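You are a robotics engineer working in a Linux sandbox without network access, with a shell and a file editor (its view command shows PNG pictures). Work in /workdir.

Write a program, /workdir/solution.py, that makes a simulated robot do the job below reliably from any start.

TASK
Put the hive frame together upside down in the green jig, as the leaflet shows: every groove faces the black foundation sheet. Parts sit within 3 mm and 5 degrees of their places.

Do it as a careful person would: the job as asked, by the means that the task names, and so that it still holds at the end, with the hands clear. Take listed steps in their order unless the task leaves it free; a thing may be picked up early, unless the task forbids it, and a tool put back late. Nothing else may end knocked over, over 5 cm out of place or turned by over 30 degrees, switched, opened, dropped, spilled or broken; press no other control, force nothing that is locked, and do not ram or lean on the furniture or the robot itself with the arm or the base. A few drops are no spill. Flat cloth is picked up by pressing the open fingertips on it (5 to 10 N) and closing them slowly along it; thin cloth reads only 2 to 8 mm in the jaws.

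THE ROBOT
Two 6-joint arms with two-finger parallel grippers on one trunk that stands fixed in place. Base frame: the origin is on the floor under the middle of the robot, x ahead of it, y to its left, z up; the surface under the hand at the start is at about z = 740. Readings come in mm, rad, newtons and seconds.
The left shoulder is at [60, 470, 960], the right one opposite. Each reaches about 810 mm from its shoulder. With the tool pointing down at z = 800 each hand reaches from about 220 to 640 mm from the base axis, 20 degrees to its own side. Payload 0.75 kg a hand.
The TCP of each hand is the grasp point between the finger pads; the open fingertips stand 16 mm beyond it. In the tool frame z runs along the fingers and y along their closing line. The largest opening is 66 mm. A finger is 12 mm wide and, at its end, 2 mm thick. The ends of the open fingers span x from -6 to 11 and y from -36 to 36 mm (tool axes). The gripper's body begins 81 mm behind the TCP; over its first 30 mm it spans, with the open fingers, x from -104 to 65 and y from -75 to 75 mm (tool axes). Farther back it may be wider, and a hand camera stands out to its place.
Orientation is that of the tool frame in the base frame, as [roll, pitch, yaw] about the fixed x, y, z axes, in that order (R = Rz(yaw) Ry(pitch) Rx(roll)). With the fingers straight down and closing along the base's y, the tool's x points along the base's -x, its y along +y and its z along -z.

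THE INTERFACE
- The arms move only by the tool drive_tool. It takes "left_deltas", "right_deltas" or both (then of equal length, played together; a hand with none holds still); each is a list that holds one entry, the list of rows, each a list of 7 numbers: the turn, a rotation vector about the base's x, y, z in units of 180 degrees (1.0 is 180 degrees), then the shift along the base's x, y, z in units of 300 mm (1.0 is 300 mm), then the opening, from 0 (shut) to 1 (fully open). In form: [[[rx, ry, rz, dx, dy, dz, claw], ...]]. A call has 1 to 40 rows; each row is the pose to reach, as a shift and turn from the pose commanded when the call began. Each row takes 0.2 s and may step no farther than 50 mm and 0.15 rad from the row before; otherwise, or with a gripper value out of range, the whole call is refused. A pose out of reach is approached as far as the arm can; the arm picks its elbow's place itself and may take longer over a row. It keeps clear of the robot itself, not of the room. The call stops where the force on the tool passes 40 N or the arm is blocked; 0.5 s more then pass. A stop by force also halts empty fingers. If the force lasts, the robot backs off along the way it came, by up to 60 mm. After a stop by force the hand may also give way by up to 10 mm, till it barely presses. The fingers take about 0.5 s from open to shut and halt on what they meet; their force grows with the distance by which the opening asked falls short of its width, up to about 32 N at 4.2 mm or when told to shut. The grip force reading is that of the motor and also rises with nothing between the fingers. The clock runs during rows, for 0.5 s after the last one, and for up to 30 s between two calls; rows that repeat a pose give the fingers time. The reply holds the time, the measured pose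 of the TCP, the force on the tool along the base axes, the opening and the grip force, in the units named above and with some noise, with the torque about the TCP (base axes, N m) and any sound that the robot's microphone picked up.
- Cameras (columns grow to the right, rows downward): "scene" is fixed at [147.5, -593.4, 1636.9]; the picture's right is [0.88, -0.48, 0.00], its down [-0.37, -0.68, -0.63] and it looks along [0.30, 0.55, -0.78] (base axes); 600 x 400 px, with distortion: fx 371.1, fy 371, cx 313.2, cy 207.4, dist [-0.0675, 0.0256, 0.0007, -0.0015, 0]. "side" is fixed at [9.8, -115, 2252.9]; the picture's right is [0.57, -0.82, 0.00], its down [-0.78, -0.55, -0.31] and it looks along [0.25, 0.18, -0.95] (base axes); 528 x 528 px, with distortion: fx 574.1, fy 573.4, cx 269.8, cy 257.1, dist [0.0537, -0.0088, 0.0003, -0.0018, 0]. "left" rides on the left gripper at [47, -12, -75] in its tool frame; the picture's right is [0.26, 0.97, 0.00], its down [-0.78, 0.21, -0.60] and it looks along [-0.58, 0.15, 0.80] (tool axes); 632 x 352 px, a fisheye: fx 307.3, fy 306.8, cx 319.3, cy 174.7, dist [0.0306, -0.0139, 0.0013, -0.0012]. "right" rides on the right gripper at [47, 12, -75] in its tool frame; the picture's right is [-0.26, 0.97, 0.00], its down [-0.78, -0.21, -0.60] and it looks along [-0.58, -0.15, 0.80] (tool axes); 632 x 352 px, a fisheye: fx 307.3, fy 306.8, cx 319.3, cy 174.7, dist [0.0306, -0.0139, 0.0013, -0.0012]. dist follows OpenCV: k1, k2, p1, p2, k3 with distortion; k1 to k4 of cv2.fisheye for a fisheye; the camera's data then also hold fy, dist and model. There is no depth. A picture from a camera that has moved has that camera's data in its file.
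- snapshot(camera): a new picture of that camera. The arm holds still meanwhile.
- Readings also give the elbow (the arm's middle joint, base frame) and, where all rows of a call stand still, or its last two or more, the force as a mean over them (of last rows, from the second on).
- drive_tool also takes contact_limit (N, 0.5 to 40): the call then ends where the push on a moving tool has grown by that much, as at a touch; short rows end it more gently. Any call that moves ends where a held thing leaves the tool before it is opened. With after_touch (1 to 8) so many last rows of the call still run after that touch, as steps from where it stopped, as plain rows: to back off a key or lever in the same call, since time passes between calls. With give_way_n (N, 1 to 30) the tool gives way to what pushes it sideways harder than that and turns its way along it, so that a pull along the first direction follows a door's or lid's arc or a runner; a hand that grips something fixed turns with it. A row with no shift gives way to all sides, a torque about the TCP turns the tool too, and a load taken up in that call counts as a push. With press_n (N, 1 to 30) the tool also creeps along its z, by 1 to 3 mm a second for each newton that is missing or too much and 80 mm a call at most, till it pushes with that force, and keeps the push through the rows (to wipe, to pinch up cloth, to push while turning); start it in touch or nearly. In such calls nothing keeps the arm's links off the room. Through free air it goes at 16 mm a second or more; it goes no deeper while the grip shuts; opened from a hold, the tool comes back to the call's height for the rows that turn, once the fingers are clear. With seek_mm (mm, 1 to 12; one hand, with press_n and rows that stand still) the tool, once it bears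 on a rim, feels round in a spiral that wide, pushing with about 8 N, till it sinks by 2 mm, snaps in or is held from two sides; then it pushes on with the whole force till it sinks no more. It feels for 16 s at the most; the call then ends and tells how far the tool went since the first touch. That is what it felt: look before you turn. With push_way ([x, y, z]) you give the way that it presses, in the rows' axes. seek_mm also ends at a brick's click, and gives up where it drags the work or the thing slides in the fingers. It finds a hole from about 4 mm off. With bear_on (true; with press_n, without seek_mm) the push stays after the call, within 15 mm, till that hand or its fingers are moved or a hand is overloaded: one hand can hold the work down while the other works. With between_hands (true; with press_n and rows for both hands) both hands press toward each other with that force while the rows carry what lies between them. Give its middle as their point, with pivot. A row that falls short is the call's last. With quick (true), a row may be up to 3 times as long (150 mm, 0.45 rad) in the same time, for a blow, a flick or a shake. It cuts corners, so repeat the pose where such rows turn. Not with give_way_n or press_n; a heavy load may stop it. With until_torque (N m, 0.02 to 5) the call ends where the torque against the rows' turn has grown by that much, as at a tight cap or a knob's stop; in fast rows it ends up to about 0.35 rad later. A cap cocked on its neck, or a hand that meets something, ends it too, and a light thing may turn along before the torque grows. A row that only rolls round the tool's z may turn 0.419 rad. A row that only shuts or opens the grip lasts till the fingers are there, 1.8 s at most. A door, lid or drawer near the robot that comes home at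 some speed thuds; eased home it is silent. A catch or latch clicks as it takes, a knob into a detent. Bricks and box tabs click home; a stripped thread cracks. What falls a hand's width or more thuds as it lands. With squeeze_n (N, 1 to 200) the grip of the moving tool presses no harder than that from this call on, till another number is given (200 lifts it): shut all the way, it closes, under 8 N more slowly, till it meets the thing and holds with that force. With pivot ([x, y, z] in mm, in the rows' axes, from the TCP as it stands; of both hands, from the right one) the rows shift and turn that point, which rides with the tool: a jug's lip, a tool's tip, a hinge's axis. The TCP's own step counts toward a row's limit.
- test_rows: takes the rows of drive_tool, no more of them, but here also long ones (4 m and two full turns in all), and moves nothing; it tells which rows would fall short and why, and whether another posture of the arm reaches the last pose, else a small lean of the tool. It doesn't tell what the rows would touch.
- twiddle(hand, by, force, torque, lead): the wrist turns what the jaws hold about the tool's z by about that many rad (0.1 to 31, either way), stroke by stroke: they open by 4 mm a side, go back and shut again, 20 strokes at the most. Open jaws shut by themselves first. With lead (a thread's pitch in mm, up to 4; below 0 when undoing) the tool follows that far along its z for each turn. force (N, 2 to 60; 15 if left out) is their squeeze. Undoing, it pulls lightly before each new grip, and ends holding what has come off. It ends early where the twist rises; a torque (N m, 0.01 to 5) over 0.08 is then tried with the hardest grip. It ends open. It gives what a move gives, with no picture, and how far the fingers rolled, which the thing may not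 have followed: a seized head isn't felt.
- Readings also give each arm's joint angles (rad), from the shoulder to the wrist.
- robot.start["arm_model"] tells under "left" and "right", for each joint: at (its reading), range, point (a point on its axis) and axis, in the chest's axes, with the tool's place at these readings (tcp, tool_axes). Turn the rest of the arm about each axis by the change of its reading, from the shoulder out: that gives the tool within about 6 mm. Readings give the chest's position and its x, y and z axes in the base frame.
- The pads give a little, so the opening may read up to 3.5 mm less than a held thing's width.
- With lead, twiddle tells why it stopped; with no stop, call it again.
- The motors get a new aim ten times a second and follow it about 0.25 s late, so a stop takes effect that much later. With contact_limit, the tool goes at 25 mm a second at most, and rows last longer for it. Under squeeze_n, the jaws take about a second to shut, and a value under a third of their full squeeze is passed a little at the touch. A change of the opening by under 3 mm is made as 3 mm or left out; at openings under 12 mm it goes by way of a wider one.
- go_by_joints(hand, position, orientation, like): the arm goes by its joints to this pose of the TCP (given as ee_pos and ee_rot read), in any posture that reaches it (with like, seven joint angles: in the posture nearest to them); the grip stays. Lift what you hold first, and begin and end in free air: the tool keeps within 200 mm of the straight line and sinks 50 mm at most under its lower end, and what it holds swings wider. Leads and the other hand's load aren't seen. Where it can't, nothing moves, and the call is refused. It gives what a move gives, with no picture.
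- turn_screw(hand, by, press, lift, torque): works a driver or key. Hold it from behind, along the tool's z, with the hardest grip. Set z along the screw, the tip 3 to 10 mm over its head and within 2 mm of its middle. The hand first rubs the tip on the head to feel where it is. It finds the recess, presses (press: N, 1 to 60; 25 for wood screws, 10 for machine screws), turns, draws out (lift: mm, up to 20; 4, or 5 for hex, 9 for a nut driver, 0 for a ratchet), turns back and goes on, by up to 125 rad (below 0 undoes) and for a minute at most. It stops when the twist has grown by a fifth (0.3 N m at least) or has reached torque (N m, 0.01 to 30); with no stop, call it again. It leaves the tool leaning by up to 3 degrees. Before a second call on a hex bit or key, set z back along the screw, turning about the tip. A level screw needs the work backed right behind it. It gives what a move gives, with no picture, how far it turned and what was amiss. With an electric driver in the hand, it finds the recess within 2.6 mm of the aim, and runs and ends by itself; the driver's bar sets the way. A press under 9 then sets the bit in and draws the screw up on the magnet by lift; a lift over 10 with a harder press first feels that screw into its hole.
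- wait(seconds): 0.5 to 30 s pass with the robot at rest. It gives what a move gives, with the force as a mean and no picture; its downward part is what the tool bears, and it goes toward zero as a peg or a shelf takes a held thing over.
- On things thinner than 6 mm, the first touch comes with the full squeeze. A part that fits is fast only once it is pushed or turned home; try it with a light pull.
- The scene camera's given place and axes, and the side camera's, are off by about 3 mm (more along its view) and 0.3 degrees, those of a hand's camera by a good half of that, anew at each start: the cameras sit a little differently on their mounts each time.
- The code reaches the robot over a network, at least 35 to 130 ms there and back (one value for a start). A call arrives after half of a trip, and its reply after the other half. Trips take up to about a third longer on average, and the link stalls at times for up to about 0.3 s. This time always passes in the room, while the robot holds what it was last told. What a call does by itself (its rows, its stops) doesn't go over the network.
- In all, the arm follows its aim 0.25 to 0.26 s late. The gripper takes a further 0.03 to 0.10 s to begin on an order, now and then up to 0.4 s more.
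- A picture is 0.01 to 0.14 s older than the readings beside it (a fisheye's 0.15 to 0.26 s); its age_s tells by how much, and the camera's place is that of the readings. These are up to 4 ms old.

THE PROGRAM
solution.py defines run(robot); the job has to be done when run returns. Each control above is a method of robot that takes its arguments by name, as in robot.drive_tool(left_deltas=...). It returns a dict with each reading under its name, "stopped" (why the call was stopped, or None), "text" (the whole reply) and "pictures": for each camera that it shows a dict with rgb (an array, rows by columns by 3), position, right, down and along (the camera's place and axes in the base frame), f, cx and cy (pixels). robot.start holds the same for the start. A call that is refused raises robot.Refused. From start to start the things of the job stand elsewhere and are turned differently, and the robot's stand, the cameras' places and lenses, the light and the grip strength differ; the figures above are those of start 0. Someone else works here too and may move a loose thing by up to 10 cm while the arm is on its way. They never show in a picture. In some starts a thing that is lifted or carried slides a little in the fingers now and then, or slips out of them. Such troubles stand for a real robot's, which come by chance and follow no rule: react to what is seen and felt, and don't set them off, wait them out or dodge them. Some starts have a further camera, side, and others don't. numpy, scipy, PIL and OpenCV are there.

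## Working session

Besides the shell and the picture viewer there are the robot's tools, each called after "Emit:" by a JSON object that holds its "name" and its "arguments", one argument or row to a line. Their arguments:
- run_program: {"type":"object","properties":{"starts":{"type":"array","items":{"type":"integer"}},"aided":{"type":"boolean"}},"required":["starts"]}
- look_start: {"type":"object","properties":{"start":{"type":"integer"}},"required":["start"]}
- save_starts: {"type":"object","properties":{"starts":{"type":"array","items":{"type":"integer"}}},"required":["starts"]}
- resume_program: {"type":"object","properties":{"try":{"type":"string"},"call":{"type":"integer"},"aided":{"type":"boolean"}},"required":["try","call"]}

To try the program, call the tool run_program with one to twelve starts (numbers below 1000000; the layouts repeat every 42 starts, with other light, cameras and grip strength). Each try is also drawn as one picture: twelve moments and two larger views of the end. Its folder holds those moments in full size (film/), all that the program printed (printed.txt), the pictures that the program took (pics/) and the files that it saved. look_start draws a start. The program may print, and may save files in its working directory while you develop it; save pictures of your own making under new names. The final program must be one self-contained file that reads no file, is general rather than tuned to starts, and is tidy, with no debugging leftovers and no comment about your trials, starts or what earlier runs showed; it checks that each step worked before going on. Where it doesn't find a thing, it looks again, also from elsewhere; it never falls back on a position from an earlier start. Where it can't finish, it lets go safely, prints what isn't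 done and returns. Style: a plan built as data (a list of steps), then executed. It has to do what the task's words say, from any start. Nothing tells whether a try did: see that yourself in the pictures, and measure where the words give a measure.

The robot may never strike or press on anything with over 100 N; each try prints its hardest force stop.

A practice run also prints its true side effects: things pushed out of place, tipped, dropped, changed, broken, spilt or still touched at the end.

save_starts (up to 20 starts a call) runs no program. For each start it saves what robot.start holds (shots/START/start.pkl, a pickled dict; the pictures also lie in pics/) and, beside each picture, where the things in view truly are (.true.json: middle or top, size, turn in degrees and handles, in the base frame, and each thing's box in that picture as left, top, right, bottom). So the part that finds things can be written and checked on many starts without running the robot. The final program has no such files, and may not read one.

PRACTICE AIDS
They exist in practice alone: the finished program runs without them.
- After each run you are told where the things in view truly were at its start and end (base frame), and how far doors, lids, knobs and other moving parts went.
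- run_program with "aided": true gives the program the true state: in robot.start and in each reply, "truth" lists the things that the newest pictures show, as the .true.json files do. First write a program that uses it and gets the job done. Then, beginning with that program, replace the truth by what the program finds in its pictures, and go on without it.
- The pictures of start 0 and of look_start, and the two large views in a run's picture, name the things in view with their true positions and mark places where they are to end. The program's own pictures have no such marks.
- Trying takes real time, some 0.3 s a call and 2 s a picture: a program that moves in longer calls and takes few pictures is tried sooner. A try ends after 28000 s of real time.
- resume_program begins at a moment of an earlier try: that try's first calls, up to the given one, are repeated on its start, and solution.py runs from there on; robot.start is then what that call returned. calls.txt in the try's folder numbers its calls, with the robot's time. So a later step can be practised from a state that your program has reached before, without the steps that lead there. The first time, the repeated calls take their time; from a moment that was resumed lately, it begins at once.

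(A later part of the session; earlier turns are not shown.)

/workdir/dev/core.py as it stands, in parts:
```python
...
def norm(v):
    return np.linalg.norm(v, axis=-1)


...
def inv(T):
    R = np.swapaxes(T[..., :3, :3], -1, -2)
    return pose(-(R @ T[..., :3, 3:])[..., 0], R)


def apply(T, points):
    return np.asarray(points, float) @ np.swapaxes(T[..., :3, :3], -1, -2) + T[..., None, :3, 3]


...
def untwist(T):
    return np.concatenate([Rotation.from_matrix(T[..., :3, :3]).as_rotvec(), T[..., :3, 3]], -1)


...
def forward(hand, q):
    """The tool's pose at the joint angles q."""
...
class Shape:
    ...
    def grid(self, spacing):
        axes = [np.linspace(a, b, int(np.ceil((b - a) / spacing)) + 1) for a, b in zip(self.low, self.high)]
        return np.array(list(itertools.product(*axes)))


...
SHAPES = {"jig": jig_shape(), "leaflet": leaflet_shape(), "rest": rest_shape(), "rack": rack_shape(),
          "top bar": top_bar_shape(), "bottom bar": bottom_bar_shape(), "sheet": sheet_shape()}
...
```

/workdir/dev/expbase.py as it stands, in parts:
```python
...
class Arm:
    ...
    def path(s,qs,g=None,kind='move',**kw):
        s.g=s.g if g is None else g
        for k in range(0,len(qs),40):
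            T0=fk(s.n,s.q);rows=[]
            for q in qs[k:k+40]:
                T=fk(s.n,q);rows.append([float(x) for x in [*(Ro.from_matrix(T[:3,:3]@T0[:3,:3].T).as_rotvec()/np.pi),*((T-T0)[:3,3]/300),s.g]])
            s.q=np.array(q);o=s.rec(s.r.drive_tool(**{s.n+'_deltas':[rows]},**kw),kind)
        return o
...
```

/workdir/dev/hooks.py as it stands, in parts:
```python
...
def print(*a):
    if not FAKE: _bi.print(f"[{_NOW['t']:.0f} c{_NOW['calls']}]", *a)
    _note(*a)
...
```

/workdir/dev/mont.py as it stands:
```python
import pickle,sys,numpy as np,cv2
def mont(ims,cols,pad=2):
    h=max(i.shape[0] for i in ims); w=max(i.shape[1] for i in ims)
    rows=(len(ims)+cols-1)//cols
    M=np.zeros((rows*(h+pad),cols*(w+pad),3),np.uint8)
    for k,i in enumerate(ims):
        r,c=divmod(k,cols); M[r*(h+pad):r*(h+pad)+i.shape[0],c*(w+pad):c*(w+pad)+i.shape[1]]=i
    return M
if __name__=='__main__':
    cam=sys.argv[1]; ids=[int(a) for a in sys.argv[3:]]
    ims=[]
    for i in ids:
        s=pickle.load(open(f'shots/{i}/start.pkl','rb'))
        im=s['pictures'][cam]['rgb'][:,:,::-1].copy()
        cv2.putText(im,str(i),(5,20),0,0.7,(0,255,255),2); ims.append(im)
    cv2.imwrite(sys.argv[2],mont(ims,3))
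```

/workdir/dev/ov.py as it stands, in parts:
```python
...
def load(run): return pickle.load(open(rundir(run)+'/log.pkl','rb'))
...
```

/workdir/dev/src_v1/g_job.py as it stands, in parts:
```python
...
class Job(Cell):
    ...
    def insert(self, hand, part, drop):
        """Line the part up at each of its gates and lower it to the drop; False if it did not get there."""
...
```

Emit:
{"name": "run_program", "arguments": {
  "starts": [14,15,17,21,22,24,25,26,27,42],
  "aided": true
}}

```text
start 14: the program ran to its end; ended at 846 s after 389 calls; force stops 0; side effects: none; picture: runs/021_start14/film.png
truly, at the start (base frame, mm): frame top bar middle [507.0, -249.0, 769.0], turned -112.0 degrees; frame end bar middle [458.0, 340.0, 829.0], turned -61.0 degrees; frame end bar middle [506.0, 252.0, 829.0], turned -61.0 degrees; foundation sheet middle [539.0, 328.0, 820.0], turned -61.0 degrees; frame bottom bar middle [563.0, -272.0, 765.0], turned -112.0 degrees; bar rest middle [535.0, -261.0, 750.0], turned -112.0 degrees
truly, at the end (base frame, mm): frame top bar middle [539.0, 30.0, 764.0], turned -90.0 degrees; frame end bar middle [540.0, 128.0, 834.0], turned -1.0 degrees; frame end bar middle [539.0, -68.0, 834.0], turned 180.0 degrees; foundation sheet middle [539.0, 29.0, 837.0], turned -90.0 degrees; frame bottom bar middle [539.0, 30.0, 909.0], turned -90.0 degrees; frame parts rack middle [486.0, 295.0, 761.0], turned -50.0 degrees; bar rest middle [535.0, -261.0, 750.0], turned -112.0 degrees; queen cell cup middle [510.0, -545.0, 769.0], turned -90.0 degrees
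[178 c91] DROPPED end bar A left [456.1, 336.9, 902.4] 9.1
[178 c91] Trying to stand the left end bar on it: the left arm was stopped.
[306 c150] DROPPED end bar B left [453.7, 188.5, 949.5] 0.0
[306 c150] Trying to stand the right end bar on it: the end bar B left the left hand.
[680 c320] DROPPED bottom bar right [569.8, -271.5, 851.6] 0.0
[680 c320] Trying to set the bottom bar on top: the bottom bar left the right hand.
[846 c389] The frame is together.

start 15: the program ran to its end; ended at 556 s after 213 calls; force stops 0; side effects: none; picture: runs/021_start15/film.png
truly, at the start (base frame, mm): frame top bar middle [491.0, -287.0, 769.0], turned -92.0 degrees; frame end bar middle [496.0, 354.0, 829.0], turned -65.0 degrees; frame end bar middle [538.0, 264.0, 829.0], turned -65.0 degrees; foundation sheet middle [576.0, 336.0, 820.0], turned -65.0 degrees; frame bottom bar middle [551.0, -289.0, 765.0], turned -92.0 degrees
truly, at the end (base frame, mm): frame top bar middle [541.0, 30.0, 764.0], turned -90.0 degrees; frame end bar middle [464.0, 434.0, 763.0], turned 114.0 degrees; frame end bar middle [536.0, 263.0, 829.0], turned -66.0 degrees; foundation sheet middle [575.0, 336.0, 820.0], turned -66.0 degrees; frame bottom bar middle [551.0, -289.0, 765.0], turned -92.0 degrees; bar rest middle [521.0, -288.0, 750.0], turned -92.0 degrees; frame parts rack middle [543.0, 321.0, 761.0], turned -66.0 degrees; queen cell cup middle [510.0, -545.0, 769.0], turned -90.0 degrees; queen cell cup middle [510.0, -595.0, 769.0], turned -90.0 degrees
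[219 c93] DROPPED end bar A left [500.4, 366.7, 920.1] 0.0
[219 c93] Trying to stand the left end bar on it: the end bar A left the left hand.
[273 c112] Trying to stand the left end bar on it: the end bar A was not found.
[316 c128] Trying to stand the left end bar on it: the end bar A was not found.
[374 c146] Trying to stand the left end bar on it: the end bar A was not found.
[442 c170] Trying to stand the left end bar on it: the end bar A is not where it was.
[480 c188] Trying to stand the left end bar on it: the end bar A was not found.
[546 c211] Trying to stand the left end bar on it: the end bar A can't be gripped where it is.
[556 c213] Not done: stand the left end bar on it; stand the right end bar on it; slide in the sheet; set the bottom bar on top; check the frame; take the hands away.

start 17: the program ran to its end; ended at 953 s after 393 calls; force stops 1, the hardest at 40 N; side effects: none; picture: runs/021_start17/film.png
truly, at the start (base frame, mm): frame top bar middle [431.0, -296.0, 769.0], turned -87.0 degrees; frame end bar middle [488.0, 425.0, 829.0], turned -120.0 degrees; frame end bar middle [439.0, 338.0, 829.0], turned -120.0 degrees; foundation sheet middle [520.0, 349.0, 820.0], turned -120.0 degrees; frame bottom bar middle [491.0, -293.0, 765.0], turned -87.0 degrees; frame parts rack middle [490.0, 366.0, 761.0], turned -120.0 degrees; bar rest middle [461.0, -295.0, 750.0], turned -87.0 degrees
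truly, at the end (base frame, mm): frame top bar middle [540.0, 30.0, 764.0], turned 90.0 degrees; frame end bar middle [541.0, 128.0, 834.0], turned 0.0 degrees; frame end bar middle [539.0, -69.0, 834.0], turned 180.0 degrees; foundation sheet middle [578.0, 251.0, 820.0], turned -151.0 degrees; frame bottom bar middle [491.0, -293.0, 765.0], turned -87.0 degrees; bar rest middle [461.0, -295.0, 750.0], turned -87.0 degrees; frame parts rack middle [568.0, 288.0, 761.0], turned -151.0 degrees; queen cell cup middle [510.0, -545.0, 769.0], turned -90.0 degrees
[185 c92] DROPPED end bar A left [498.5, 429.6, 914.6] 9.2
[185 c92] Trying to stand the left end bar on it: the left arm was stopped.
[323 c149] DROPPED end bar B left [455.3, 334.2, 923.9] 27.3
[323 c149] Trying to stand the right end bar on it: the left arm was stopped.
[346 c154] Trying to stand the right end bar on it: the end bar B was not seen in the left hand.
[360 c158] Trying to stand the right end bar on it: the end bar B was not seen in the left hand.
[395 c168] Trying to stand the right end bar on it: no way for the right arm.
[416 c174] Trying to stand the right end bar on it: the end bar B is not where it was.
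[620 c264] Trying to slide in the sheet: the sheet left the left hand.
[637 c272] Trying to slide in the sheet: the left arm was stopped.
[696 c291] Trying to slide in the sheet: the sheet was not found.
[788 c326] Trying to slide in the sheet: the left hand missed the sheet.
[856 c353] Trying to slide in the sheet: the sheet is not where it was.
[916 c375] Trying to slide in the sheet: the sheet is not where it was.
[946 c391] Trying to slide in the sheet: the sheet was not found.
[953 c393] Not done: slide in the sheet; set the bottom bar on top; check the frame; take the hands away.

start 21: the program ran to its end; ended at 1192 s after 504 calls; force stops 0; side effects: hf end is still touched; picture: runs/021_start21/film.png
truly, at the start (base frame, mm): frame top bar middle [584.0, -307.0, 769.0], turned -107.0 degrees; frame end bar middle [442.0, 352.0, 829.0], turned -77.0 degrees; frame end bar middle [464.0, 255.0, 829.0], turned -77.0 degrees; foundation sheet middle [517.0, 318.0, 820.0], turned -77.0 degrees; frame bottom bar middle [641.0, -325.0, 765.0], turned -107.0 degrees; frame parts rack middle [483.0, 310.0, 761.0], turned -77.0 degrees; hive frame leaflet middle [717.0, 96.0, 873.0], turned -91.0 degrees; bar rest middle [612.0, -316.0, 750.0], turned -107.0 degrees
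truly, at the end (base frame, mm): frame top bar middle [539.0, 30.0, 764.0], turned -90.0 degrees; frame end bar middle [539.0, 128.0, 834.0], turned 0.0 degrees; frame end bar middle [397.0, -345.0, 1135.0], turned -97.0 degrees; foundation sheet middle [467.0, 303.0, 821.0], turned -61.0 degrees; frame bottom bar middle [641.0, -325.0, 765.0], turned -107.0 degrees; frame parts rack middle [436.0, 285.0, 761.0], turned -61.0 degrees; queen cell cup middle [510.0, -545.0, 769.0], turned -90.0 degrees; bar rest middle [612.0, -316.0, 750.0], turned -107.0 degrees
[217 c100] DROPPED end bar A left [432.8, 335.8, 880.5] 9.0
[217 c100] Trying to stand the left end bar on it: the left arm was stopped.
[379 c152] Trying to stand the left end bar on it: the end bar A did not go in.
[532 c226] DROPPED end bar B left [407.8, 218.6, 987.6] 0.0
[532 c226] Trying to stand the right end bar on it: the end bar B left the left hand.
[568 c243] Trying to stand the right end bar on it: the end bar B was not found.
[818 c356] Trying to stand the right end bar on it: the end bar B did not go in.
[960 c417] Trying to stand the right end bar on it: the end bar B did not go in.
[985 c427] Trying to stand the right end bar on it: the end bar B was not seen in the right hand.
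[1138 c487] Trying to stand the right end bar on it: the end bar B did not go in.
[1158 c491] Trying to stand the right end bar on it: the end bar B was not seen in the right hand.
[1192 c504] Not done: stand the right end bar on it; slide in the sheet; set the bottom bar on top; check the frame; take the hands away.

start 22: the program ran to its end; ended at 1369 s after 574 calls; force stops 0; side effects: none; picture: runs/021_start22/film.png
truly, at the start (base frame, mm): frame top bar middle [409.0, -329.0, 769.0], turned -74.0 degrees; frame end bar middle [494.0, 350.0, 829.0], turned -114.0 degrees; frame end bar middle [454.0, 259.0, 829.0], turned -114.0 degrees; foundation sheet middle [533.0, 278.0, 820.0], turned -114.0 degrees; frame bottom bar middle [467.0, -312.0, 765.0], turned -74.0 degrees; bar rest middle [438.0, -321.0, 750.0], turned -74.0 degrees
truly, at the end (base frame, mm): frame top bar middle [539.0, -20.0, 764.0], turned 90.0 degrees; frame end bar middle [539.0, 78.0, 834.0], turned 0.0 degrees; frame end bar middle [540.0, -118.0, 834.0], turned 180.0 degrees; foundation sheet middle [540.0, -21.0, 837.0], turned -90.0 degrees; frame bottom bar middle [539.0, -20.0, 909.0], turned -90.0 degrees; bar rest middle [438.0, -321.0, 750.0], turned -74.0 degrees; frame parts rack middle [482.0, 357.0, 761.0], turned -96.0 degrees
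[57 c25] Trying to lay in the top bar: the top bar is not where it was.
[97 c43] DROPPED top bar right [449.5, -321.8, 836.1] 0.0
[97 c43] Trying to lay in the top bar: the top bar left the right hand.
[303 c131] DROPPED end bar A left [496.7, 351.2, 914.7] 9.0
[303 c131] Trying to stand the left end bar on it: the left arm was stopped.
[454 c181] Trying to stand the left end bar on it: the end bar A did not go in.
[619 c257] DROPPED end bar B left [366.1, -34.1, 1025.3] 0.0
[619 c257] Trying to stand the right end bar on it: the end bar B left the left hand.
[1007 c418] Trying to slide in the sheet: the sheet did not go in.
[1169 c487] DROPPED bottom bar right [401.0, -144.0, 961.4] 0.0
[1169 c487] Trying to set the bottom bar on top: the bottom bar left the right hand.
[1368 c574] The frame is together.

start 24: the program ran to its end; ended at 519 s after 229 calls; force stops 0; side effects: none; picture: runs/021_start24/film.png
truly, at the start (base frame, mm): frame top bar middle [471.0, -155.0, 769.0], turned -126.0 degrees; frame end bar middle [414.0, 497.0, 829.0], turned -73.0 degrees; frame end bar middle [442.0, 401.0, 829.0], turned -73.0 degrees; foundation sheet middle [490.0, 467.0, 820.0], turned -73.0 degrees; frame bottom bar middle [520.0, -190.0, 765.0], turned -126.0 degrees; bar rest middle [496.0, -172.0, 750.0], turned -126.0 degrees; frame parts rack middle [457.0, 457.0, 761.0], turned -73.0 degrees
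truly, at the end (base frame, mm): frame top bar middle [541.0, 130.0, 764.0], turned -90.0 degrees; frame end bar middle [438.0, 644.0, 745.0], turned -40.0 degrees; frame end bar middle [442.0, 401.0, 829.0], turned -73.0 degrees; foundation sheet middle [490.0, 467.0, 820.0], turned -73.0 degrees; frame bottom bar middle [520.0, -190.0, 765.0], turned -126.0 degrees; queen cell cup middle [510.0, -445.0, 769.0], turned -90.0 degrees; frame parts rack middle [456.0, 457.0, 761.0], turned -73.0 degrees; queen cell cup middle [510.0, -495.0, 769.0], turned -90.0 degrees; queen cell cup middle [570.0, -470.0, 769.0], turned -90.0 degrees; queen cell cup middle [510.0, -545.0, 769.0], turned -90.0 degrees; cup rack middle [540.0, -495.0, 750.0], turned -90.0 degrees; bar rest middle [496.0, -172.0, 750.0], turned -126.0 degrees; queen cell cup middle [570.0, -520.0, 769.0], turned -90.0 degrees
[258 c120] DROPPED end bar A left [437.4, 647.9, 906.9] 0.0
[258 c120] Trying to stand the left end bar on it: the end bar A left the left hand.
[315 c139] Trying to stand the left end bar on it: the end bar A was not found.
[356 c155] Trying to stand the left end bar on it: the end bar A was not found.
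[394 c176] Trying to stand the left end bar on it: the end bar A was not found.
[429 c191] Trying to stand the left end bar on it: the end bar A was not found.
[470 c207] Trying to stand the left end bar on it: the end bar A was not found.
[513 c227] Trying to stand the left end bar on it: the end bar A is not where it was.
[519 c229] Not done: stand the left end bar on it; stand the right end bar on it; slide in the sheet; set the bottom bar on top; check the frame; take the hands away.

start 25: the program ran to its end; ended at 1000 s after 431 calls; force stops 0; side effects: none; picture: runs/021_start25/film.png
truly, at the start (base frame, mm): frame top bar middle [411.0, -268.0, 769.0], turned -74.0 degrees; frame end bar middle [484.0, 358.0, 829.0], turned -69.0 degrees; frame end bar middle [521.0, 265.0, 829.0], turned -69.0 degrees; foundation sheet middle [563.0, 335.0, 820.0], turned -69.0 degrees; frame bottom bar middle [469.0, -251.0, 765.0], turned -74.0 degrees; frame parts rack middle [531.0, 322.0, 761.0], turned -69.0 degrees; bar rest middle [440.0, -259.0, 750.0], turned -74.0 degrees; hive frame leaflet middle [785.0, 130.0, 873.0], turned -82.0 degrees
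truly, at the end (base frame, mm): frame top bar middle [541.0, 30.0, 764.0], turned 90.0 degrees; frame end bar middle [541.0, 128.0, 834.0], turned 0.0 degrees; frame end bar middle [541.0, -68.0, 834.0], turned 180.0 degrees; foundation sheet middle [564.0, 346.0, 820.0], turned -70.0 degrees; frame bottom bar middle [469.0, -251.0, 765.0], turned -74.0 degrees; bar rest middle [440.0, -259.0, 750.0], turned -74.0 degrees; frame parts rack middle [533.0, 324.0, 761.0], turned -70.0 degrees; queen cell cup middle [510.0, -545.0, 769.0], turned -90.0 degrees
[87 c39] DROPPED top bar right [415.7, -299.8, 802.7] 0.0
[87 c39] Trying to lay in the top bar: the top bar left the right hand.
[614 c274] Trying to slide in the sheet: the sheet left the left hand.
[722 c317] Trying to slide in the sheet: the right hand missed the sheet.
[770 c336] Trying to slide in the sheet: the sheet is not where it was.
[835 c359] Trying to slide in the sheet: the left hand missed the sheet.
[881 c380] Trying to slide in the sheet: the sheet is not where it was.
[966 c416] Trying to slide in the sheet: the left hand missed the sheet.
[991 c429] Trying to slide in the sheet: the sheet was not found.
[1000 c431] Not done: slide in the sheet; set the bottom bar on top; check the frame; take the hands away.

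start 26: the program ran to its end; ended at 1100 s after 511 calls; force stops 0; side effects: none; picture: runs/021_start26/film.png
truly, at the start (base frame, mm): frame top bar middle [447.0, -241.0, 769.0], turned -82.0 degrees; frame end bar middle [436.0, 414.0, 829.0], turned -114.0 degrees; frame end bar middle [395.0, 322.0, 829.0], turned -114.0 degrees; foundation sheet middle [475.0, 341.0, 820.0], turned -114.0 degrees; frame bottom bar middle [506.0, -232.0, 765.0], turned -82.0 degrees; bar rest middle [476.0, -237.0, 750.0], turned -82.0 degrees; frame parts rack middle [443.0, 356.0, 761.0], turned -114.0 degrees
truly, at the end (base frame, mm): frame top bar middle [540.0, 30.0, 764.0], turned 90.0 degrees; frame end bar middle [539.0, 128.0, 834.0], turned 0.0 degrees; frame end bar middle [541.0, -68.0, 834.0], turned -179.0 degrees; foundation sheet middle [540.0, 29.0, 837.0], turned 91.0 degrees; frame bottom bar middle [539.0, 29.0, 909.0], turned -89.0 degrees; frame parts rack middle [443.0, 356.0, 761.0], turned -114.0 degrees; bar rest middle [476.0, -237.0, 750.0], turned -82.0 degrees; queen cell cup middle [510.0, -545.0, 769.0], turned -90.0 degrees
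[79 c39] DROPPED top bar right [528.3, -141.6, 894.2] 0.0
[79 c39] Trying to lay in the top bar: the top bar left the right hand.
[326 c148] DROPPED end bar A left [491.7, 189.8, 1007.7] 0.0
[326 c148] Trying to stand the left end bar on it: the end bar A left the left hand.
[902 c418] DROPPED bottom bar right [648.2, -178.0, 982.7] 0.0
[902 c418] Trying to set the bottom bar on top: the bottom bar left the right hand.
[1100 c511] The frame is together.

start 27: the program ran to its end; ended at 358 s after 151 calls; force stops 0; side effects: hf end is still touched; picture: runs/021_start27/film.png
truly, at the start (base frame, mm): frame top bar middle [415.0, -287.0, 769.0], turned -84.0 degrees; frame end bar middle [433.0, 363.0, 829.0], turned -53.0 degrees; frame end bar middle [493.0, 283.0, 829.0], turned -53.0 degrees; foundation sheet middle [515.0, 362.0, 820.0], turned -53.0 degrees; frame bottom bar middle [475.0, -281.0, 765.0], turned -84.0 degrees; bar rest middle [445.0, -284.0, 750.0], turned -84.0 degrees; frame parts rack middle [487.0, 341.0, 761.0], turned -53.0 degrees
truly, at the end (base frame, mm): frame top bar middle [539.0, 30.0, 764.0], turned 90.0 degrees; frame end bar middle [552.0, 127.0, 867.0], turned 1.0 degrees; frame end bar middle [490.0, 283.0, 829.0], turned -54.0 degrees; foundation sheet middle [515.0, 363.0, 820.0], turned -54.0 degrees; frame bottom bar middle [475.0, -281.0, 765.0], turned -84.0 degrees; hive frame leaflet middle [774.0, 62.0, 873.0], turned -105.0 degrees; frame parts rack middle [485.0, 341.0, 761.0], turned -54.0 degrees; bar rest middle [445.0, -284.0, 750.0], turned -84.0 degrees; queen cell cup middle [510.0, -545.0, 769.0], turned -90.0 degrees
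[91 c41] DROPPED top bar right [374.0, -37.5, 894.0] 0.0
[91 c41] Trying to lay in the top bar: the top bar left the right hand.
[272 c126] DROPPED end bar A left [430.1, 363.7, 907.5] 9.2
[272 c126] Trying to stand the left end bar on it: the left arm was stopped.
[305 c137] Trying to stand the left end bar on it: the end bar A has slid too far in the left hand.
[315 c139] Trying to stand the left end bar on it: no way for the left arm.
[318 c140] Trying to stand the left end bar on it: no way for the left arm.
[322 c141] Trying to stand the left end bar on it: no way for the left arm.
[325 c142] Trying to stand the left end bar on it: no way for the left arm.
[328 c143] Trying to stand the left end bar on it: no way for the left arm.
[331 c144] Trying to lay down what is held: no way for the left arm.
[335 c145] Trying to lay down what is held: no way for the left arm.
[338 c146] Trying to lay down what is held: no way for the left arm.
[342 c147] Trying to lay down what is held: no way for the left arm.
[345 c148] Trying to lay down what is held: no way for the left arm.
[349 c149] Trying to lay down what is held: no way for the left arm.
[352 c150] Trying to lay down what is held: no way for the left arm.
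[352 c150] Trying to take the left hand away: no way back for the left arm.
[352 c150] Trying to take the left hand away: no way back for the left arm.
[352 c150] Trying to take the left hand away: no way back for the left arm.
[352 c150] Trying to take the left hand away: no way back for the left arm.
[352 c150] Trying to take the left hand away: no way back for the left arm.
[352 c150] Trying to take the left hand away: no way back for the left arm.
[352 c150] Trying to take the left hand away: no way back for the left arm.
[358 c151] Not done: stand the left end bar on it; stand the right end bar on it; slide in the sheet; set the bottom bar on top; check the frame; take the hands away.

start 42: the program ran to its end; ended at 462 s after 218 calls; force stops 0; side effects: none; picture: runs/021_start42/film.png
truly, at the start (base frame, mm): frame top bar middle [455.0, -320.0, 769.0], turned -102.0 degrees; frame end bar middle [540.0, 299.0, 829.0], turned -106.0 degrees; frame end bar middle [512.0, 203.0, 829.0], turned -106.0 degrees; foundation sheet middle [588.0, 233.0, 820.0], turned -106.0 degrees; frame bottom bar middle [513.0, -332.0, 765.0], turned -102.0 degrees; bar rest middle [484.0, -326.0, 750.0], turned -102.0 degrees
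truly, at the end (base frame, mm): frame top bar middle [541.0, -20.0, 764.0], turned -90.0 degrees; frame end bar middle [541.0, 78.0, 835.0], turned 0.0 degrees; frame end bar middle [497.0, 158.0, 758.0], turned -115.0 degrees; foundation sheet middle [583.0, 239.0, 820.0], turned -111.0 degrees; frame bottom bar middle [513.0, -332.0, 765.0], turned -102.0 degrees; bar rest middle [484.0, -326.0, 750.0], turned -102.0 degrees; frame parts rack middle [548.0, 245.0, 761.0], turned -110.0 degrees
[83 c39] DROPPED top bar right [543.1, -53.4, 888.2] 0.0
[83 c39] Trying to lay in the top bar: the top bar left the right hand.
[409 c194] DROPPED end bar B left [442.8, 91.5, 1011.2] 0.0
[409 c194] Trying to stand the right end bar on it: the end bar B left the left hand.
[450 c210] Trying to stand the right end bar on it: the end bar B can't be gripped where it is.
[452 c212] Trying to stand the right end bar on it: the end bar B can't be gripped where it is.
[452 c213] Trying to stand the right end bar on it: the end bar B can't be gripped where it is.
[452 c214] Trying to stand the right end bar on it: the end bar B can't be gripped where it is.
[452 c215] Trying to stand the right end bar on it: the end bar B can't be gripped where it is.
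[452 c216] Trying to stand the right end bar on it: the end bar B can't be gripped where it is.
[462 c218] Not done: stand the right end bar on it; slide in the sheet; set the bottom bar on top; check the frame; take the hands away.
```

```bash
cd /workdir; for s in 17 25; do echo == $s; awk '/locate sheet/{f=1} f' runs/021_start$s/trace.txt | grep -vE "jig:|top bar:|end bar .:|-> None|Picture" | sed -E 's/ +/ /g' | cut -c1-190 | head -64; done
```

```text
== 17
[ 553.6 c237] locate sheet
[ 553.6 c237] inspect left sheet
[ 558.4 c239] #71 left sheet: False n160 m0.00 f0.73 s0 moved [0. 0. 0.] g1.0
[ 558.4 c239] #71 left rack: False n341 m0.03 f0.43 s0 | n341 m0.04 f0.43 s0 | n345 m0.04 f0.46 s0 moved [0. 0. 0.] g1.0
[ 558.4 c239] inspect -> False (0.7s cpu)
[ 558.4 c239] rediscover sheet
[ 558.4 c239] park right
[ 575.7 c248] find_group rack list
[ 575.7 c248] find_group -> True (0.8s cpu)
[ 575.7 c248] inspect left sheet
[ 581.9 c250] #77 left sheet: True n175 m0.67 f0.83 s6 moved [-1.5 -2.4 -0.7] g1.0
[ 581.9 c250] #77 left rack: True n266 m0.94 f0.99 s0 moved [-0.6 0.3 0.2] g1.0
[ 581.9 c250] inspect -> True (0.6s cpu)
[ 581.9 c250] choose_grasp sheet
[ 581.9 c250] choose_grasp -> (left, G(p=[ 28. -0. 133.] z=[-0.8 0. -0.6] x=[-0.6 0. 0.8] w=3.0 c=0.57)) (6.1s cpu)
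[ 581.9 c250] close_in left sheet G(p=[ 28. -0. 133.] z=[-0.8 0. -0.6] x=[-0.6 0. 0.8] w=3.0 c=0.57) 0.0
[ 596.4 c252] #78 left sheet: True n125 m0.65 f0.77 s1 moved [-0.4 -0.3 -0. ] g1.0
[ 596.4 c252] #78 left rack: True n172 m0.99 f0.99 s1 moved [-0.3 0.1 0.2] g1.0
[ 616.0 c262] creep left True q3 1.59 turn [-0.2 -0.2 -0. ] (-27.8 -16.6 27) (-24.9 -14.1 25) (-21.4 -12.4 22) (-17.8 -10.7 18) (-14.0 -9.3 16) (-10.9 -6.6 11) (-7.0 -4.0 7) (-3.4 -1.8 2) (0
[ 616.0 c262] grip left sheet 3.0 0.0
[ 617.6 c263] grip -> True (0.0s cpu)
[ 620.4 c264] ** drive_tool ['left_deltas'] ['stopped in row 9 (left hand): the held thing left the tool; the commanded pose is now the measured one'] stopped in row 9 (left hand): the held 
Trying to slide in the sheet: the sheet left the left hand.
[ 620.4 c264] locate sheet
[ 620.4 c264] rediscover sheet
[ 620.4 c264] park right
[ 637.2 c272] ** drive_tool ['left_deltas'] ['stops so far: 1, the hardest at 40 N', 'stopped in row 13 (left hand): the force on the tool passed its limit at 40 N (the readings are from aft
Trying to slide in the sheet: the left arm was stopped.
[ 637.2 c272] locate sheet
[ 637.2 c272] rediscover sheet
[ 637.2 c272] park right
[ 638.6 c273] ** drive_tool ['right_deltas'] ['stops so far: 1, the hardest at 40 N'] None
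[ 639.6 c274] ** go_by_joints ['hand', 'position', 'like', 'orientation'] ['stops so far: 1, the hardest at 40 N'] None
[ 648.2 c275] ** drive_tool ['left_deltas'] ['stops so far: 1, the hardest at 40 N'] None
[ 650.6 c276] ** drive_tool ['left_deltas'] ['stops so far: 1, the hardest at 40 N'] None
[ 659.6 c278] ** drive_tool ['left_deltas'] ['stops so far: 1, the hardest at 40 N'] None
[ 660.6 c279] ** drive_tool ['left_deltas'] ['stops so far: 1, the hardest at 40 N'] None
[ 669.5 c281] ** drive_tool ['left_deltas'] ['stops so far: 1, the hardest at 40 N'] None
[ 673.3 c282] ** drive_tool ['left_deltas'] ['stops so far: 1, the hardest at 40 N'] None
[ 673.3 c285] inspect right sheet
[ 677.8 c286] ** drive_tool ['right_deltas'] ['stops so far: 1, the hardest at 40 N'] None
[ 683.3 c287] ** drive_tool ['right_deltas'] ['stops so far: 1, the hardest at 40 N'] None
[ 683.3 c288] #86 right sheet: False n131 m0.11 f0.90 s3 moved [0. 0. 0.] g0.0
[ 683.3 c288] inspect -> False (0.6s cpu)
[ 683.3 c288] inspect left sheet
[ 693.4 c289] ** drive_tool ['left_deltas'] ['stops so far: 1, the hardest at 40 N'] None
[ 695.6 c290] ** drive_tool ['left_deltas'] ['stops so far: 1, the hardest at 40 N'] None
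[ 695.6 c291] #87 left sheet: False n222 m0.00 f0.75 s0 | n221 m0.00 f0.75 s0 | n221 m0.00 f0.75 s0 moved [0. 0. 0.] g0.0
[ 695.6 c291] inspect -> False (1.0s cpu)
Trying to slide in the sheet: the sheet was not found.
[ 695.6 c291] locate sheet
[ 695.6 c291] rediscover sheet
[ 695.6 c291] park right
[ 702.0 c292] ** drive_tool ['right_deltas'] ['stops so far: 1, the hardest at 40 N'] None
[ 708.5 c293] ** drive_tool ['left_deltas'] ['stops so far: 1, the hardest at 40 N'] None
[ 717.5 c295] ** drive_tool ['left_deltas'] ['stops so far: 1, the hardest at 40 N'] None
[ 718.9 c296] ** drive_tool ['left_deltas'] ['stops so far: 1, the hardest at 40 N'] None
[ 724.8 c298] ** drive_tool ['left_deltas'] ['stops so far: 1, the hardest at 40 N'] None
[ 724.8 c301] inspect left sheet
[ 735.3 c302] ** drive_tool ['left_deltas'] ['stops so far: 1, the hardest at 40 N'] None
[ 735.3 c303] #93 left sheet: False n241 m0.28 f0.87 s10 | n198 m0.35 f0.88 s8 | n195 m0.36 f0.88 s3 moved [0. 0. 0.] g0.0
[ 735.3 c303] inspect -> False (1.1s cpu)
[ 735.3 c303] inspect left sheet
[ 739.8 c304] ** drive_tool ['left_deltas'] ['stops so far: 1, the hardest at 40 N'] None
== 25
[ 570.4 c258] locate sheet
[ 570.4 c258] inspect left sheet
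[ 578.6 c260] #72 left sheet: True n191 m0.92 f0.87 s0 moved [-0. -0.1 -0. ] g1.0
[ 578.6 c260] #72 left rack: True n78 m0.86 f0.99 s1 moved [-0.3 -0. 0.2] g1.0
[ 578.6 c260] inspect -> True (0.6s cpu)
[ 578.6 c260] choose_grasp sheet
[ 578.6 c260] choose_grasp -> (left, G(p=[-47. -0. 129.] z=[ 0.9 0. -0.5] x=[0.5 0. 0.9] w=3.0 c=0.59)) (5.7s cpu)
[ 578.6 c260] close_in left sheet G(p=[-47. -0. 129.] z=[ 0.9 0. -0.5] x=[0.5 0. 0.9] w=3.0 c=0.59) 0.0
[ 589.8 c262] #73 left sheet: True n152 m0.91 f0.93 s1 moved [-0.3 -0.2 -0. ] g1.0
[ 589.8 c262] #73 left rack: True n249 m0.95 f0.99 s1 moved [-0.3 -0.2 0.2] g1.0
[ 610.1 c272] creep left True q3 1.70 turn [-0.2 0. -0. ] (-13.0 36.6 25) (-12.0 33.1 20) (-10.4 28.6 17) (-8.3 23.4 15) (-6.9 19.0 12) (-5.4 14.8 9) (-4.2 10.0 6) (-2.2 4.7 3) (0.4 0.8 -1)
[ 610.1 c272] grip left sheet 3.0 0.0
[ 611.7 c273] grip -> True (0.0s cpu)
[ 614.5 c274] ** drive_tool ['left_deltas'] ['stopped in row 9 (left hand): the held thing left the tool; the commanded pose is now the measured one'] stopped in row 9 (left hand): the held 
Trying to slide in the sheet: the sheet left the left hand.
[ 614.5 c274] locate sheet
[ 614.5 c274] rediscover sheet
[ 614.5 c274] park right
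[ 641.0 c286] inspect left sheet
[ 646.7 c288] #79 left sheet: None n184 m0.39 f0.87 s0 moved [0. 0. 0.] g0.0
[ 658.5 c291] #80 left sheet: False n212 m0.18 f0.90 s0 moved [0. 0. 0.] g0.0
[ 658.5 c291] inspect -> False (1.2s cpu)
[ 658.5 c291] inspect left sheet
[ 662.9 c293] #81 left sheet: False n210 m0.07 f0.62 s0 | n205 m0.04 f0.64 s0 | n192 m0.39 f0.81 s14 moved [0. 0. 0.] g0.0
[ 662.9 c293] inspect -> False (0.9s cpu)
[ 662.9 c293] inspect left sheet
[ 668.5 c295] #82 left sheet: True n282 m0.65 f1.00 s10 moved [ -9.9 -16.4 -3.8] g0.0
[ 671.9 c297] #83 left sheet: False n213 m0.01 f0.78 s0 | n214 m0.35 f0.70 s2 | n218 m0.01 f0.78 s0 moved [0. 0. 0.] g0.0
[ 674.7 c299] #84 left sheet: False n216 m0.00 f0.86 s0 | n217 m0.34 f0.80 s2 | n222 m0.34 f0.80 s0 moved [0. 0. 0.] g0.0
[ 681.4 c301] #85 left sheet: False n245 m0.02 f0.97 s0 | n246 m0.02 f0.97 s0 | n208 m0.19 f0.97 s4 moved [0. 0. 0.] g0.0
[ 681.4 c301] inspect -> True (3.0s cpu)
[ 681.4 c301] choose_grasp sheet
[ 681.4 c301] choose_grasp -> (right, G(p=[68. -0. 12.] z=[-0.9 0. 0.5] x=[-0.5 0. -0.9] w=3.0 c=0.85)) (6.6s cpu)
[ 681.4 c301] close_in right sheet G(p=[68. -0. 12.] z=[-0.9 0. 0.5] x=[-0.5 0. -0.9] w=3.0 c=0.85) 0.0
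[ 695.9 c304] #86 right sheet: True n155 m0.50 f0.97 s0 moved [-0.4 -0.8 -2. ] g0.0
[ 715.6 c314] creep right True q3 0.79 turn [ 0.5 -0.3 -0. ] (1.1 -38.0 20) (-0.9 -33.1 19) (-0.3 -27.8 15) (1.4 -23.2 13) (1.3 -18.2 10) (-0.2 -13.0 8) (-0.8 -8.1 4) (1.1 -2.3 2) (0.0 0.2 -
[ 715.6 c314] grip right sheet 3.0 0.0
[ 717.3 c315] grip -> False (0.0s cpu)
[ 717.3 c315] let_go right 3.0
Trying to slide in the sheet: the right hand missed the sheet.
[ 721.9 c317] locate sheet
[ 721.9 c317] inspect left sheet
[ 721.9 c318] #87 left sheet: False n244 m0.02 f0.96 s0 | n245 m0.02 f0.96 s0 | n220 m0.17 f0.96 s4 moved [0. 0. 0.] g0.0
[ 721.9 c318] inspect -> False (0.7s cpu)
[ 721.9 c318] rediscover sheet
[ 721.9 c318] park right
[ 733.4 c326] inspect left sheet
[ 739.5 c328] #93 left sheet: None n209 m0.36 f0.71 s5 moved [0. 0. 0.] g0.0
[ 744.8 c330] #94 left sheet: True n232 m0.88 f1.00 s12 moved [-17.6 -11.2 -8. ] g0.0
[ 751.9 c332] #95 left sheet: False n237 m0.14 f0.93 s2 | n237 m0.15 f0.91 s2 | n238 m0.18 f0.92 s1 moved [0. 0. 0.] g0.0
[ 754.6 c334] #96 left sheet: False n236 m0.00 f0.84 s0 | n234 m0.00 f0.84 s0 | n217 m0.34 f0.94 s8 moved [0. 0. 0.] g0.0
[ 754.6 c334] inspect -> True (2.5s cpu)
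[ 754.6 c334] choose_grasp sheet
[ 754.6 c334] choose_grasp -> (left, G(p=[ 47. -0. 129.] z=[-0.9 0. -0.5] x=[-0.5 0. 0.9] w=3.0 c=0.59)) (6.7s cpu)
[ 754.6 c334] close_in left sheet G(p=[ 47. -0. 129.] z=[-0.9 0. -0.5] x=[-0.5 0. 0.9] w=3.0 c=0.59) 0.0
[ 770.4 c336] #97 left sheet: False n165 m0.00 f0.79 s0 moved [0. 0. 0.] g0.0
Trying to slide in the sheet: the sheet is not where it was.
[ 770.4 c336] locate sheet
[ 770.4 c336] inspect left sheet
[ 779.8 c338] #98 left sheet: True n228 m0.00 f0.89 s0 | n228 m0.00 f0.89 s0 | n207 m0.72 f0.99 s13 moved [-12.9 -29.9 -17.4] g0.0
[ 788.8 c340] #99 left sheet: False n243 m0.02 f0.73 s0 | n245 m0.04 f0.73 s0 | n205 m0.24 f0.71 s4 moved [0. 0. 0.] g0.0
[ 791.6 c342] #100 left sheet: False n216 m0.00 f0.65 s0 | n216 m0.00 f0.65 s0 | n214 m0.00 f0.65 s0 moved [0. 0. 0.] g0.0
[ 796.8 c344] #101 left sheet: False n222 m0.00 f0.73 s0 | n222 m0.00 f0.73 s0 | n177 m0.44 f0.77 s3 moved [0. 0. 0.] g0.0
[ 796.8 c344] inspect -> True (3.5s cpu)
```

```bash
cd /workdir && cat > dev/slid.py <<'EOF'
import sys,glob,os;sys.path.insert(0,'/workdir/dev')
from ov import *
np.set_printoptions(precision=1,suppress=True,linewidth=200)
for d in sorted(sum((glob.glob(f'runs/{r}_*') for r in sys.argv[1:]),[])):
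    if not os.path.exists(d+'/log.pkl'): continue
    L=pickle.load(open(d+'/log.pkl','rb'));out=[]
    for i,e in enumerate(L):
        for h,p in e['held'].items():
            if h==e['cam'] or 'after' not in e or p not in e['after']: continue
            a,b=e['before'][p][0],e['after'][p];g=SHAPES[p].grid(1e3)
            tool=inv(e['eye'])@forward(h,e['joints'][h]);c=apply(inv(a),[tool[:3,3]])
            dd=norm(apply(a,g)-apply(b,g)).max();x=untwist(inv(a)@b)
            if dd>7: out.append(f"#{i} {p} max{dd:.0f} at-grip{(apply(inv(a)@b,c)-c)[0]} turn{np.degrees(x[:3])}")
    print(d,*out,sep='\n     ')
EOF
python3 dev/slid.py 018 019 020
```

```text
runs/018_start1
     #16 top bar max8 at-grip[ 1.2  2.2 -4.4] turn[-0.5  1.1 -0.1]
     #23 top bar max10 at-grip[-9.4 -1.5  2.4] turn[ 0.3 -0.3 -0.1]
runs/018_start2
     #33 end bar A max9 at-grip[ 1.8  0.4 -8.5] turn[-0.2 -0.2  0.1]
     #50 end bar B max10 at-grip[-0.   0.8 -2.5] turn[ 3.8 -0.1 -0.1]
     #73 sheet max13 at-grip[-0.1 -0.4 -0.7] turn[-0.3  3.8  0.1]
     #77 sheet max14 at-grip[ 0.7 -0.  -4.7] turn[-0.1  3.3 -0.1]
runs/018_start3
runs/018_start4
runs/018_start5
     #91 bottom bar max23 at-grip[ -0.1   0.3 -23.3] turn[ 0.1 -0.1  0. ]
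     #95 bottom bar max9 at-grip[ 0.4  0.3 -1.9] turn[-0.   2.9  0.2]
runs/018_start7
     #69 sheet max10 at-grip[-1.3  0.5 -5. ] turn[ 0.2 -2.   0. ]
runs/019_start12
     #23 top bar max35 at-grip[ -0.4  -5.5 -23. ] turn[180.   -0.5  -0.4]
     #29 top bar max8 at-grip[-2.3 -0.1 -0.2] turn[-0.1  2.5 -0.2]
     #79 sheet max16 at-grip[ -3.2  -0.6 -13.7] turn[-0.3 -1.1  0.6]
     #95 bottom bar max19 at-grip[-1.2  0.1  1.3] turn[ 0.1 -7.3 -0.2]
runs/019_start16
     #61 end bar B max9 at-grip[-4.7 -0.3 -6.7] turn[0.1 1.2 0.1]
     #84 sheet max10 at-grip[-1.4  0.4 -2.8] turn[ 0.  -2.3  0.2]
     #94 bottom bar max11 at-grip[ 1.8 -0.2 -0.1] turn[-0.1 -4.7  0.2]
runs/019_start18
runs/019_start19
     #16 top bar max19 at-grip[  0.2   0.3 -10.8] turn[0.1 3.2 0.4]
     #17 top bar max16 at-grip[-3.1  3.5  5.2] turn[-0.  -4.1 -0.4]
runs/019_start20
     #32 end bar A max9 at-grip[-0.8  0.9 -0.2] turn[ 0.1 -4.6 -0. ]
     #70 sheet max9 at-grip[-1.8 -0.2 -0.9] turn[0.2 2.3 0.5]
     #87 bottom bar max7 at-grip[-0.9  0.1 -2.3] turn[0.1 2.4 0.1]
     #92 bottom bar max9 at-grip[ 0.4  0.1 -2.8] turn[0.1 3.2 0.2]
runs/019_start28
runs/019_start29
runs/019_start30
runs/019_start31
     #16 top bar max9 at-grip[-0.1 -0.5  7.6] turn[-0.4 -0.9  0.7]
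runs/019_start4
runs/020_start10
     #70 sheet max15 at-grip[-1.5  0.4 -2.2] turn[0.  3.8 0.3]
runs/020_start11
     #75 sheet max19 at-grip[  2.9   0.1 -16.4] turn[ 0.6 -1.   0.2]
runs/020_start13
runs/020_start18
     #17 top bar max13 at-grip[-4.5  0.1 -1. ] turn[-0.2  4.1  0.2]
     #70 sheet max14 at-grip[ 1.  -0.2 -1.3] turn[ 0.4 -4.  -0.3]
     #89 bottom bar max10 at-grip[-0.5 -0.1 -0.2] turn[ 0.  -4.4 -0.3]
runs/020_start23
runs/020_start29
     #16 top bar max9 at-grip[ 4.1 -6.9  0.3] turn[-0.8 -0.1  0.5]
     #68 sheet max10 at-grip[ 0.7 -1.   1.6] turn[ 0.  -2.9 -0.1]
     #85 bottom bar max9 at-grip[-0.9  0.5 -4.6] turn[0.  2.1 0.1]
runs/020_start30
     #23 top bar max19 at-grip[ -2.7   0.1 -10.1] turn[ 0.2 -3.3  0.8]
     #61 end bar B max30 at-grip[ -0.    1.1 -11.3] turn[12.4  0.2  0. ]
runs/020_start6
     #49 end bar B max11 at-grip[-0.6 -1.3 -7. ] turn[-2.9  0.6 -0.7]
     #50 end bar B max8 at-grip[ 0.7 -2.9 -7.2] turn[ 0.7 -0.1  0. ]
     #69 sheet max10 at-grip[-2.1  0.3 -0.2] turn[-0.1 -3.1  0.1]
runs/020_start8
     #16 top bar max8 at-grip[ 6.4 -3.8 -2.1] turn[ 0.  -0.7 -0.3]
     #32 end bar A max19 at-grip[ 2.7  0.1 -4.6] turn[  0.  -10.4  -0.1]
     #68 sheet max13 at-grip[ 1.7 -0.2 -1.6] turn[-0.1 -3.  -0.1]
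runs/020_start9
```

```bash
cd /workdir; ls; wc -l src/*; cat build.sh; ls dev runs | head -150; df -h . | tail -1
```

```text
build.sh
dev
pics
runs
shots
solution.py
src
start0
view
   241 src/a_geometry.py
   262 src/b_shapes.py
   423 src/c_vision.py
   111 src/d_belief.py
   230 src/e_plan.py
   368 src/f_robot.py
   453 src/g_job.py
  2088 total
#!/bin/bash
# build.sh [dev files...]: solution.py from src (+ optional dev hooks)
cd /workdir; cat src/[a-g]_*.py > dev/core.py; cat dev/core.py "$@" > solution.py
dev:
b1.pkl
b1.py
brief.sh
bundle.py
cmp.py
colstat.py
core.py
dropcfg.py
drops.py
dry.py
exp1.py
exp10.py
exp11.py
exp3.py
exp4.py
exp5.py
exp6.py
exp7.py
exp8.py
exp9.py
expbase.py
f1.py
f10.py
f2.py
f3.py
f4.py
f5.py
f6.py
f7.py
f8.py
f9.py
fake.py
ff.py
flip.py
g1.py
gr.py
hooks.py
j1.py
j2.py
j3.py
j4.py
j5.py
j6.py
jigdist.py
jigs.pkl
jrows.pkl
k1.py
kin.py
lab.py
lab2.py
lab3.py
last_exp_solution.py
lf.py
mask0.pkl
mem.py
mk11.py
mkmask.py
models.py
mont.py
ov.py
p4.py
plot.py
r1.py
reach.py
refit.py
resid.py
servo.py
showlog.py
slid.py
src_v1
src_v2
src_v3
sub.py
summ.py
t.py
t2.py
vis.py
wh.py

runs:
004_start3
005_start0
006_start0
007_start0
008_start0
009_start0
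010_start0
011_start0
012_start0
013_start0
014_start0
015_start0
015_start5
015_start7
016_start0
017_start0
017_start7
018_start1
018_start2
018_start3
018_start4
018_start5
018_start7
019_start10
019_start12
019_start16
019_start18
019_start19
019_start20
019_start23
019_start28
019_start29
019_start30
019_start31
019_start4
020_start10
020_start11
020_start13
020_start18
020_start23
020_start29
020_start30
020_start6
020_start8
020_start9
021_start14
021_start15
021_start17
021_start21
021_start22
021_start24
021_start25
021_start26
021_start27
021_start42
099_start30
/dev/vda        252G  6.3G   75G   8% /
```

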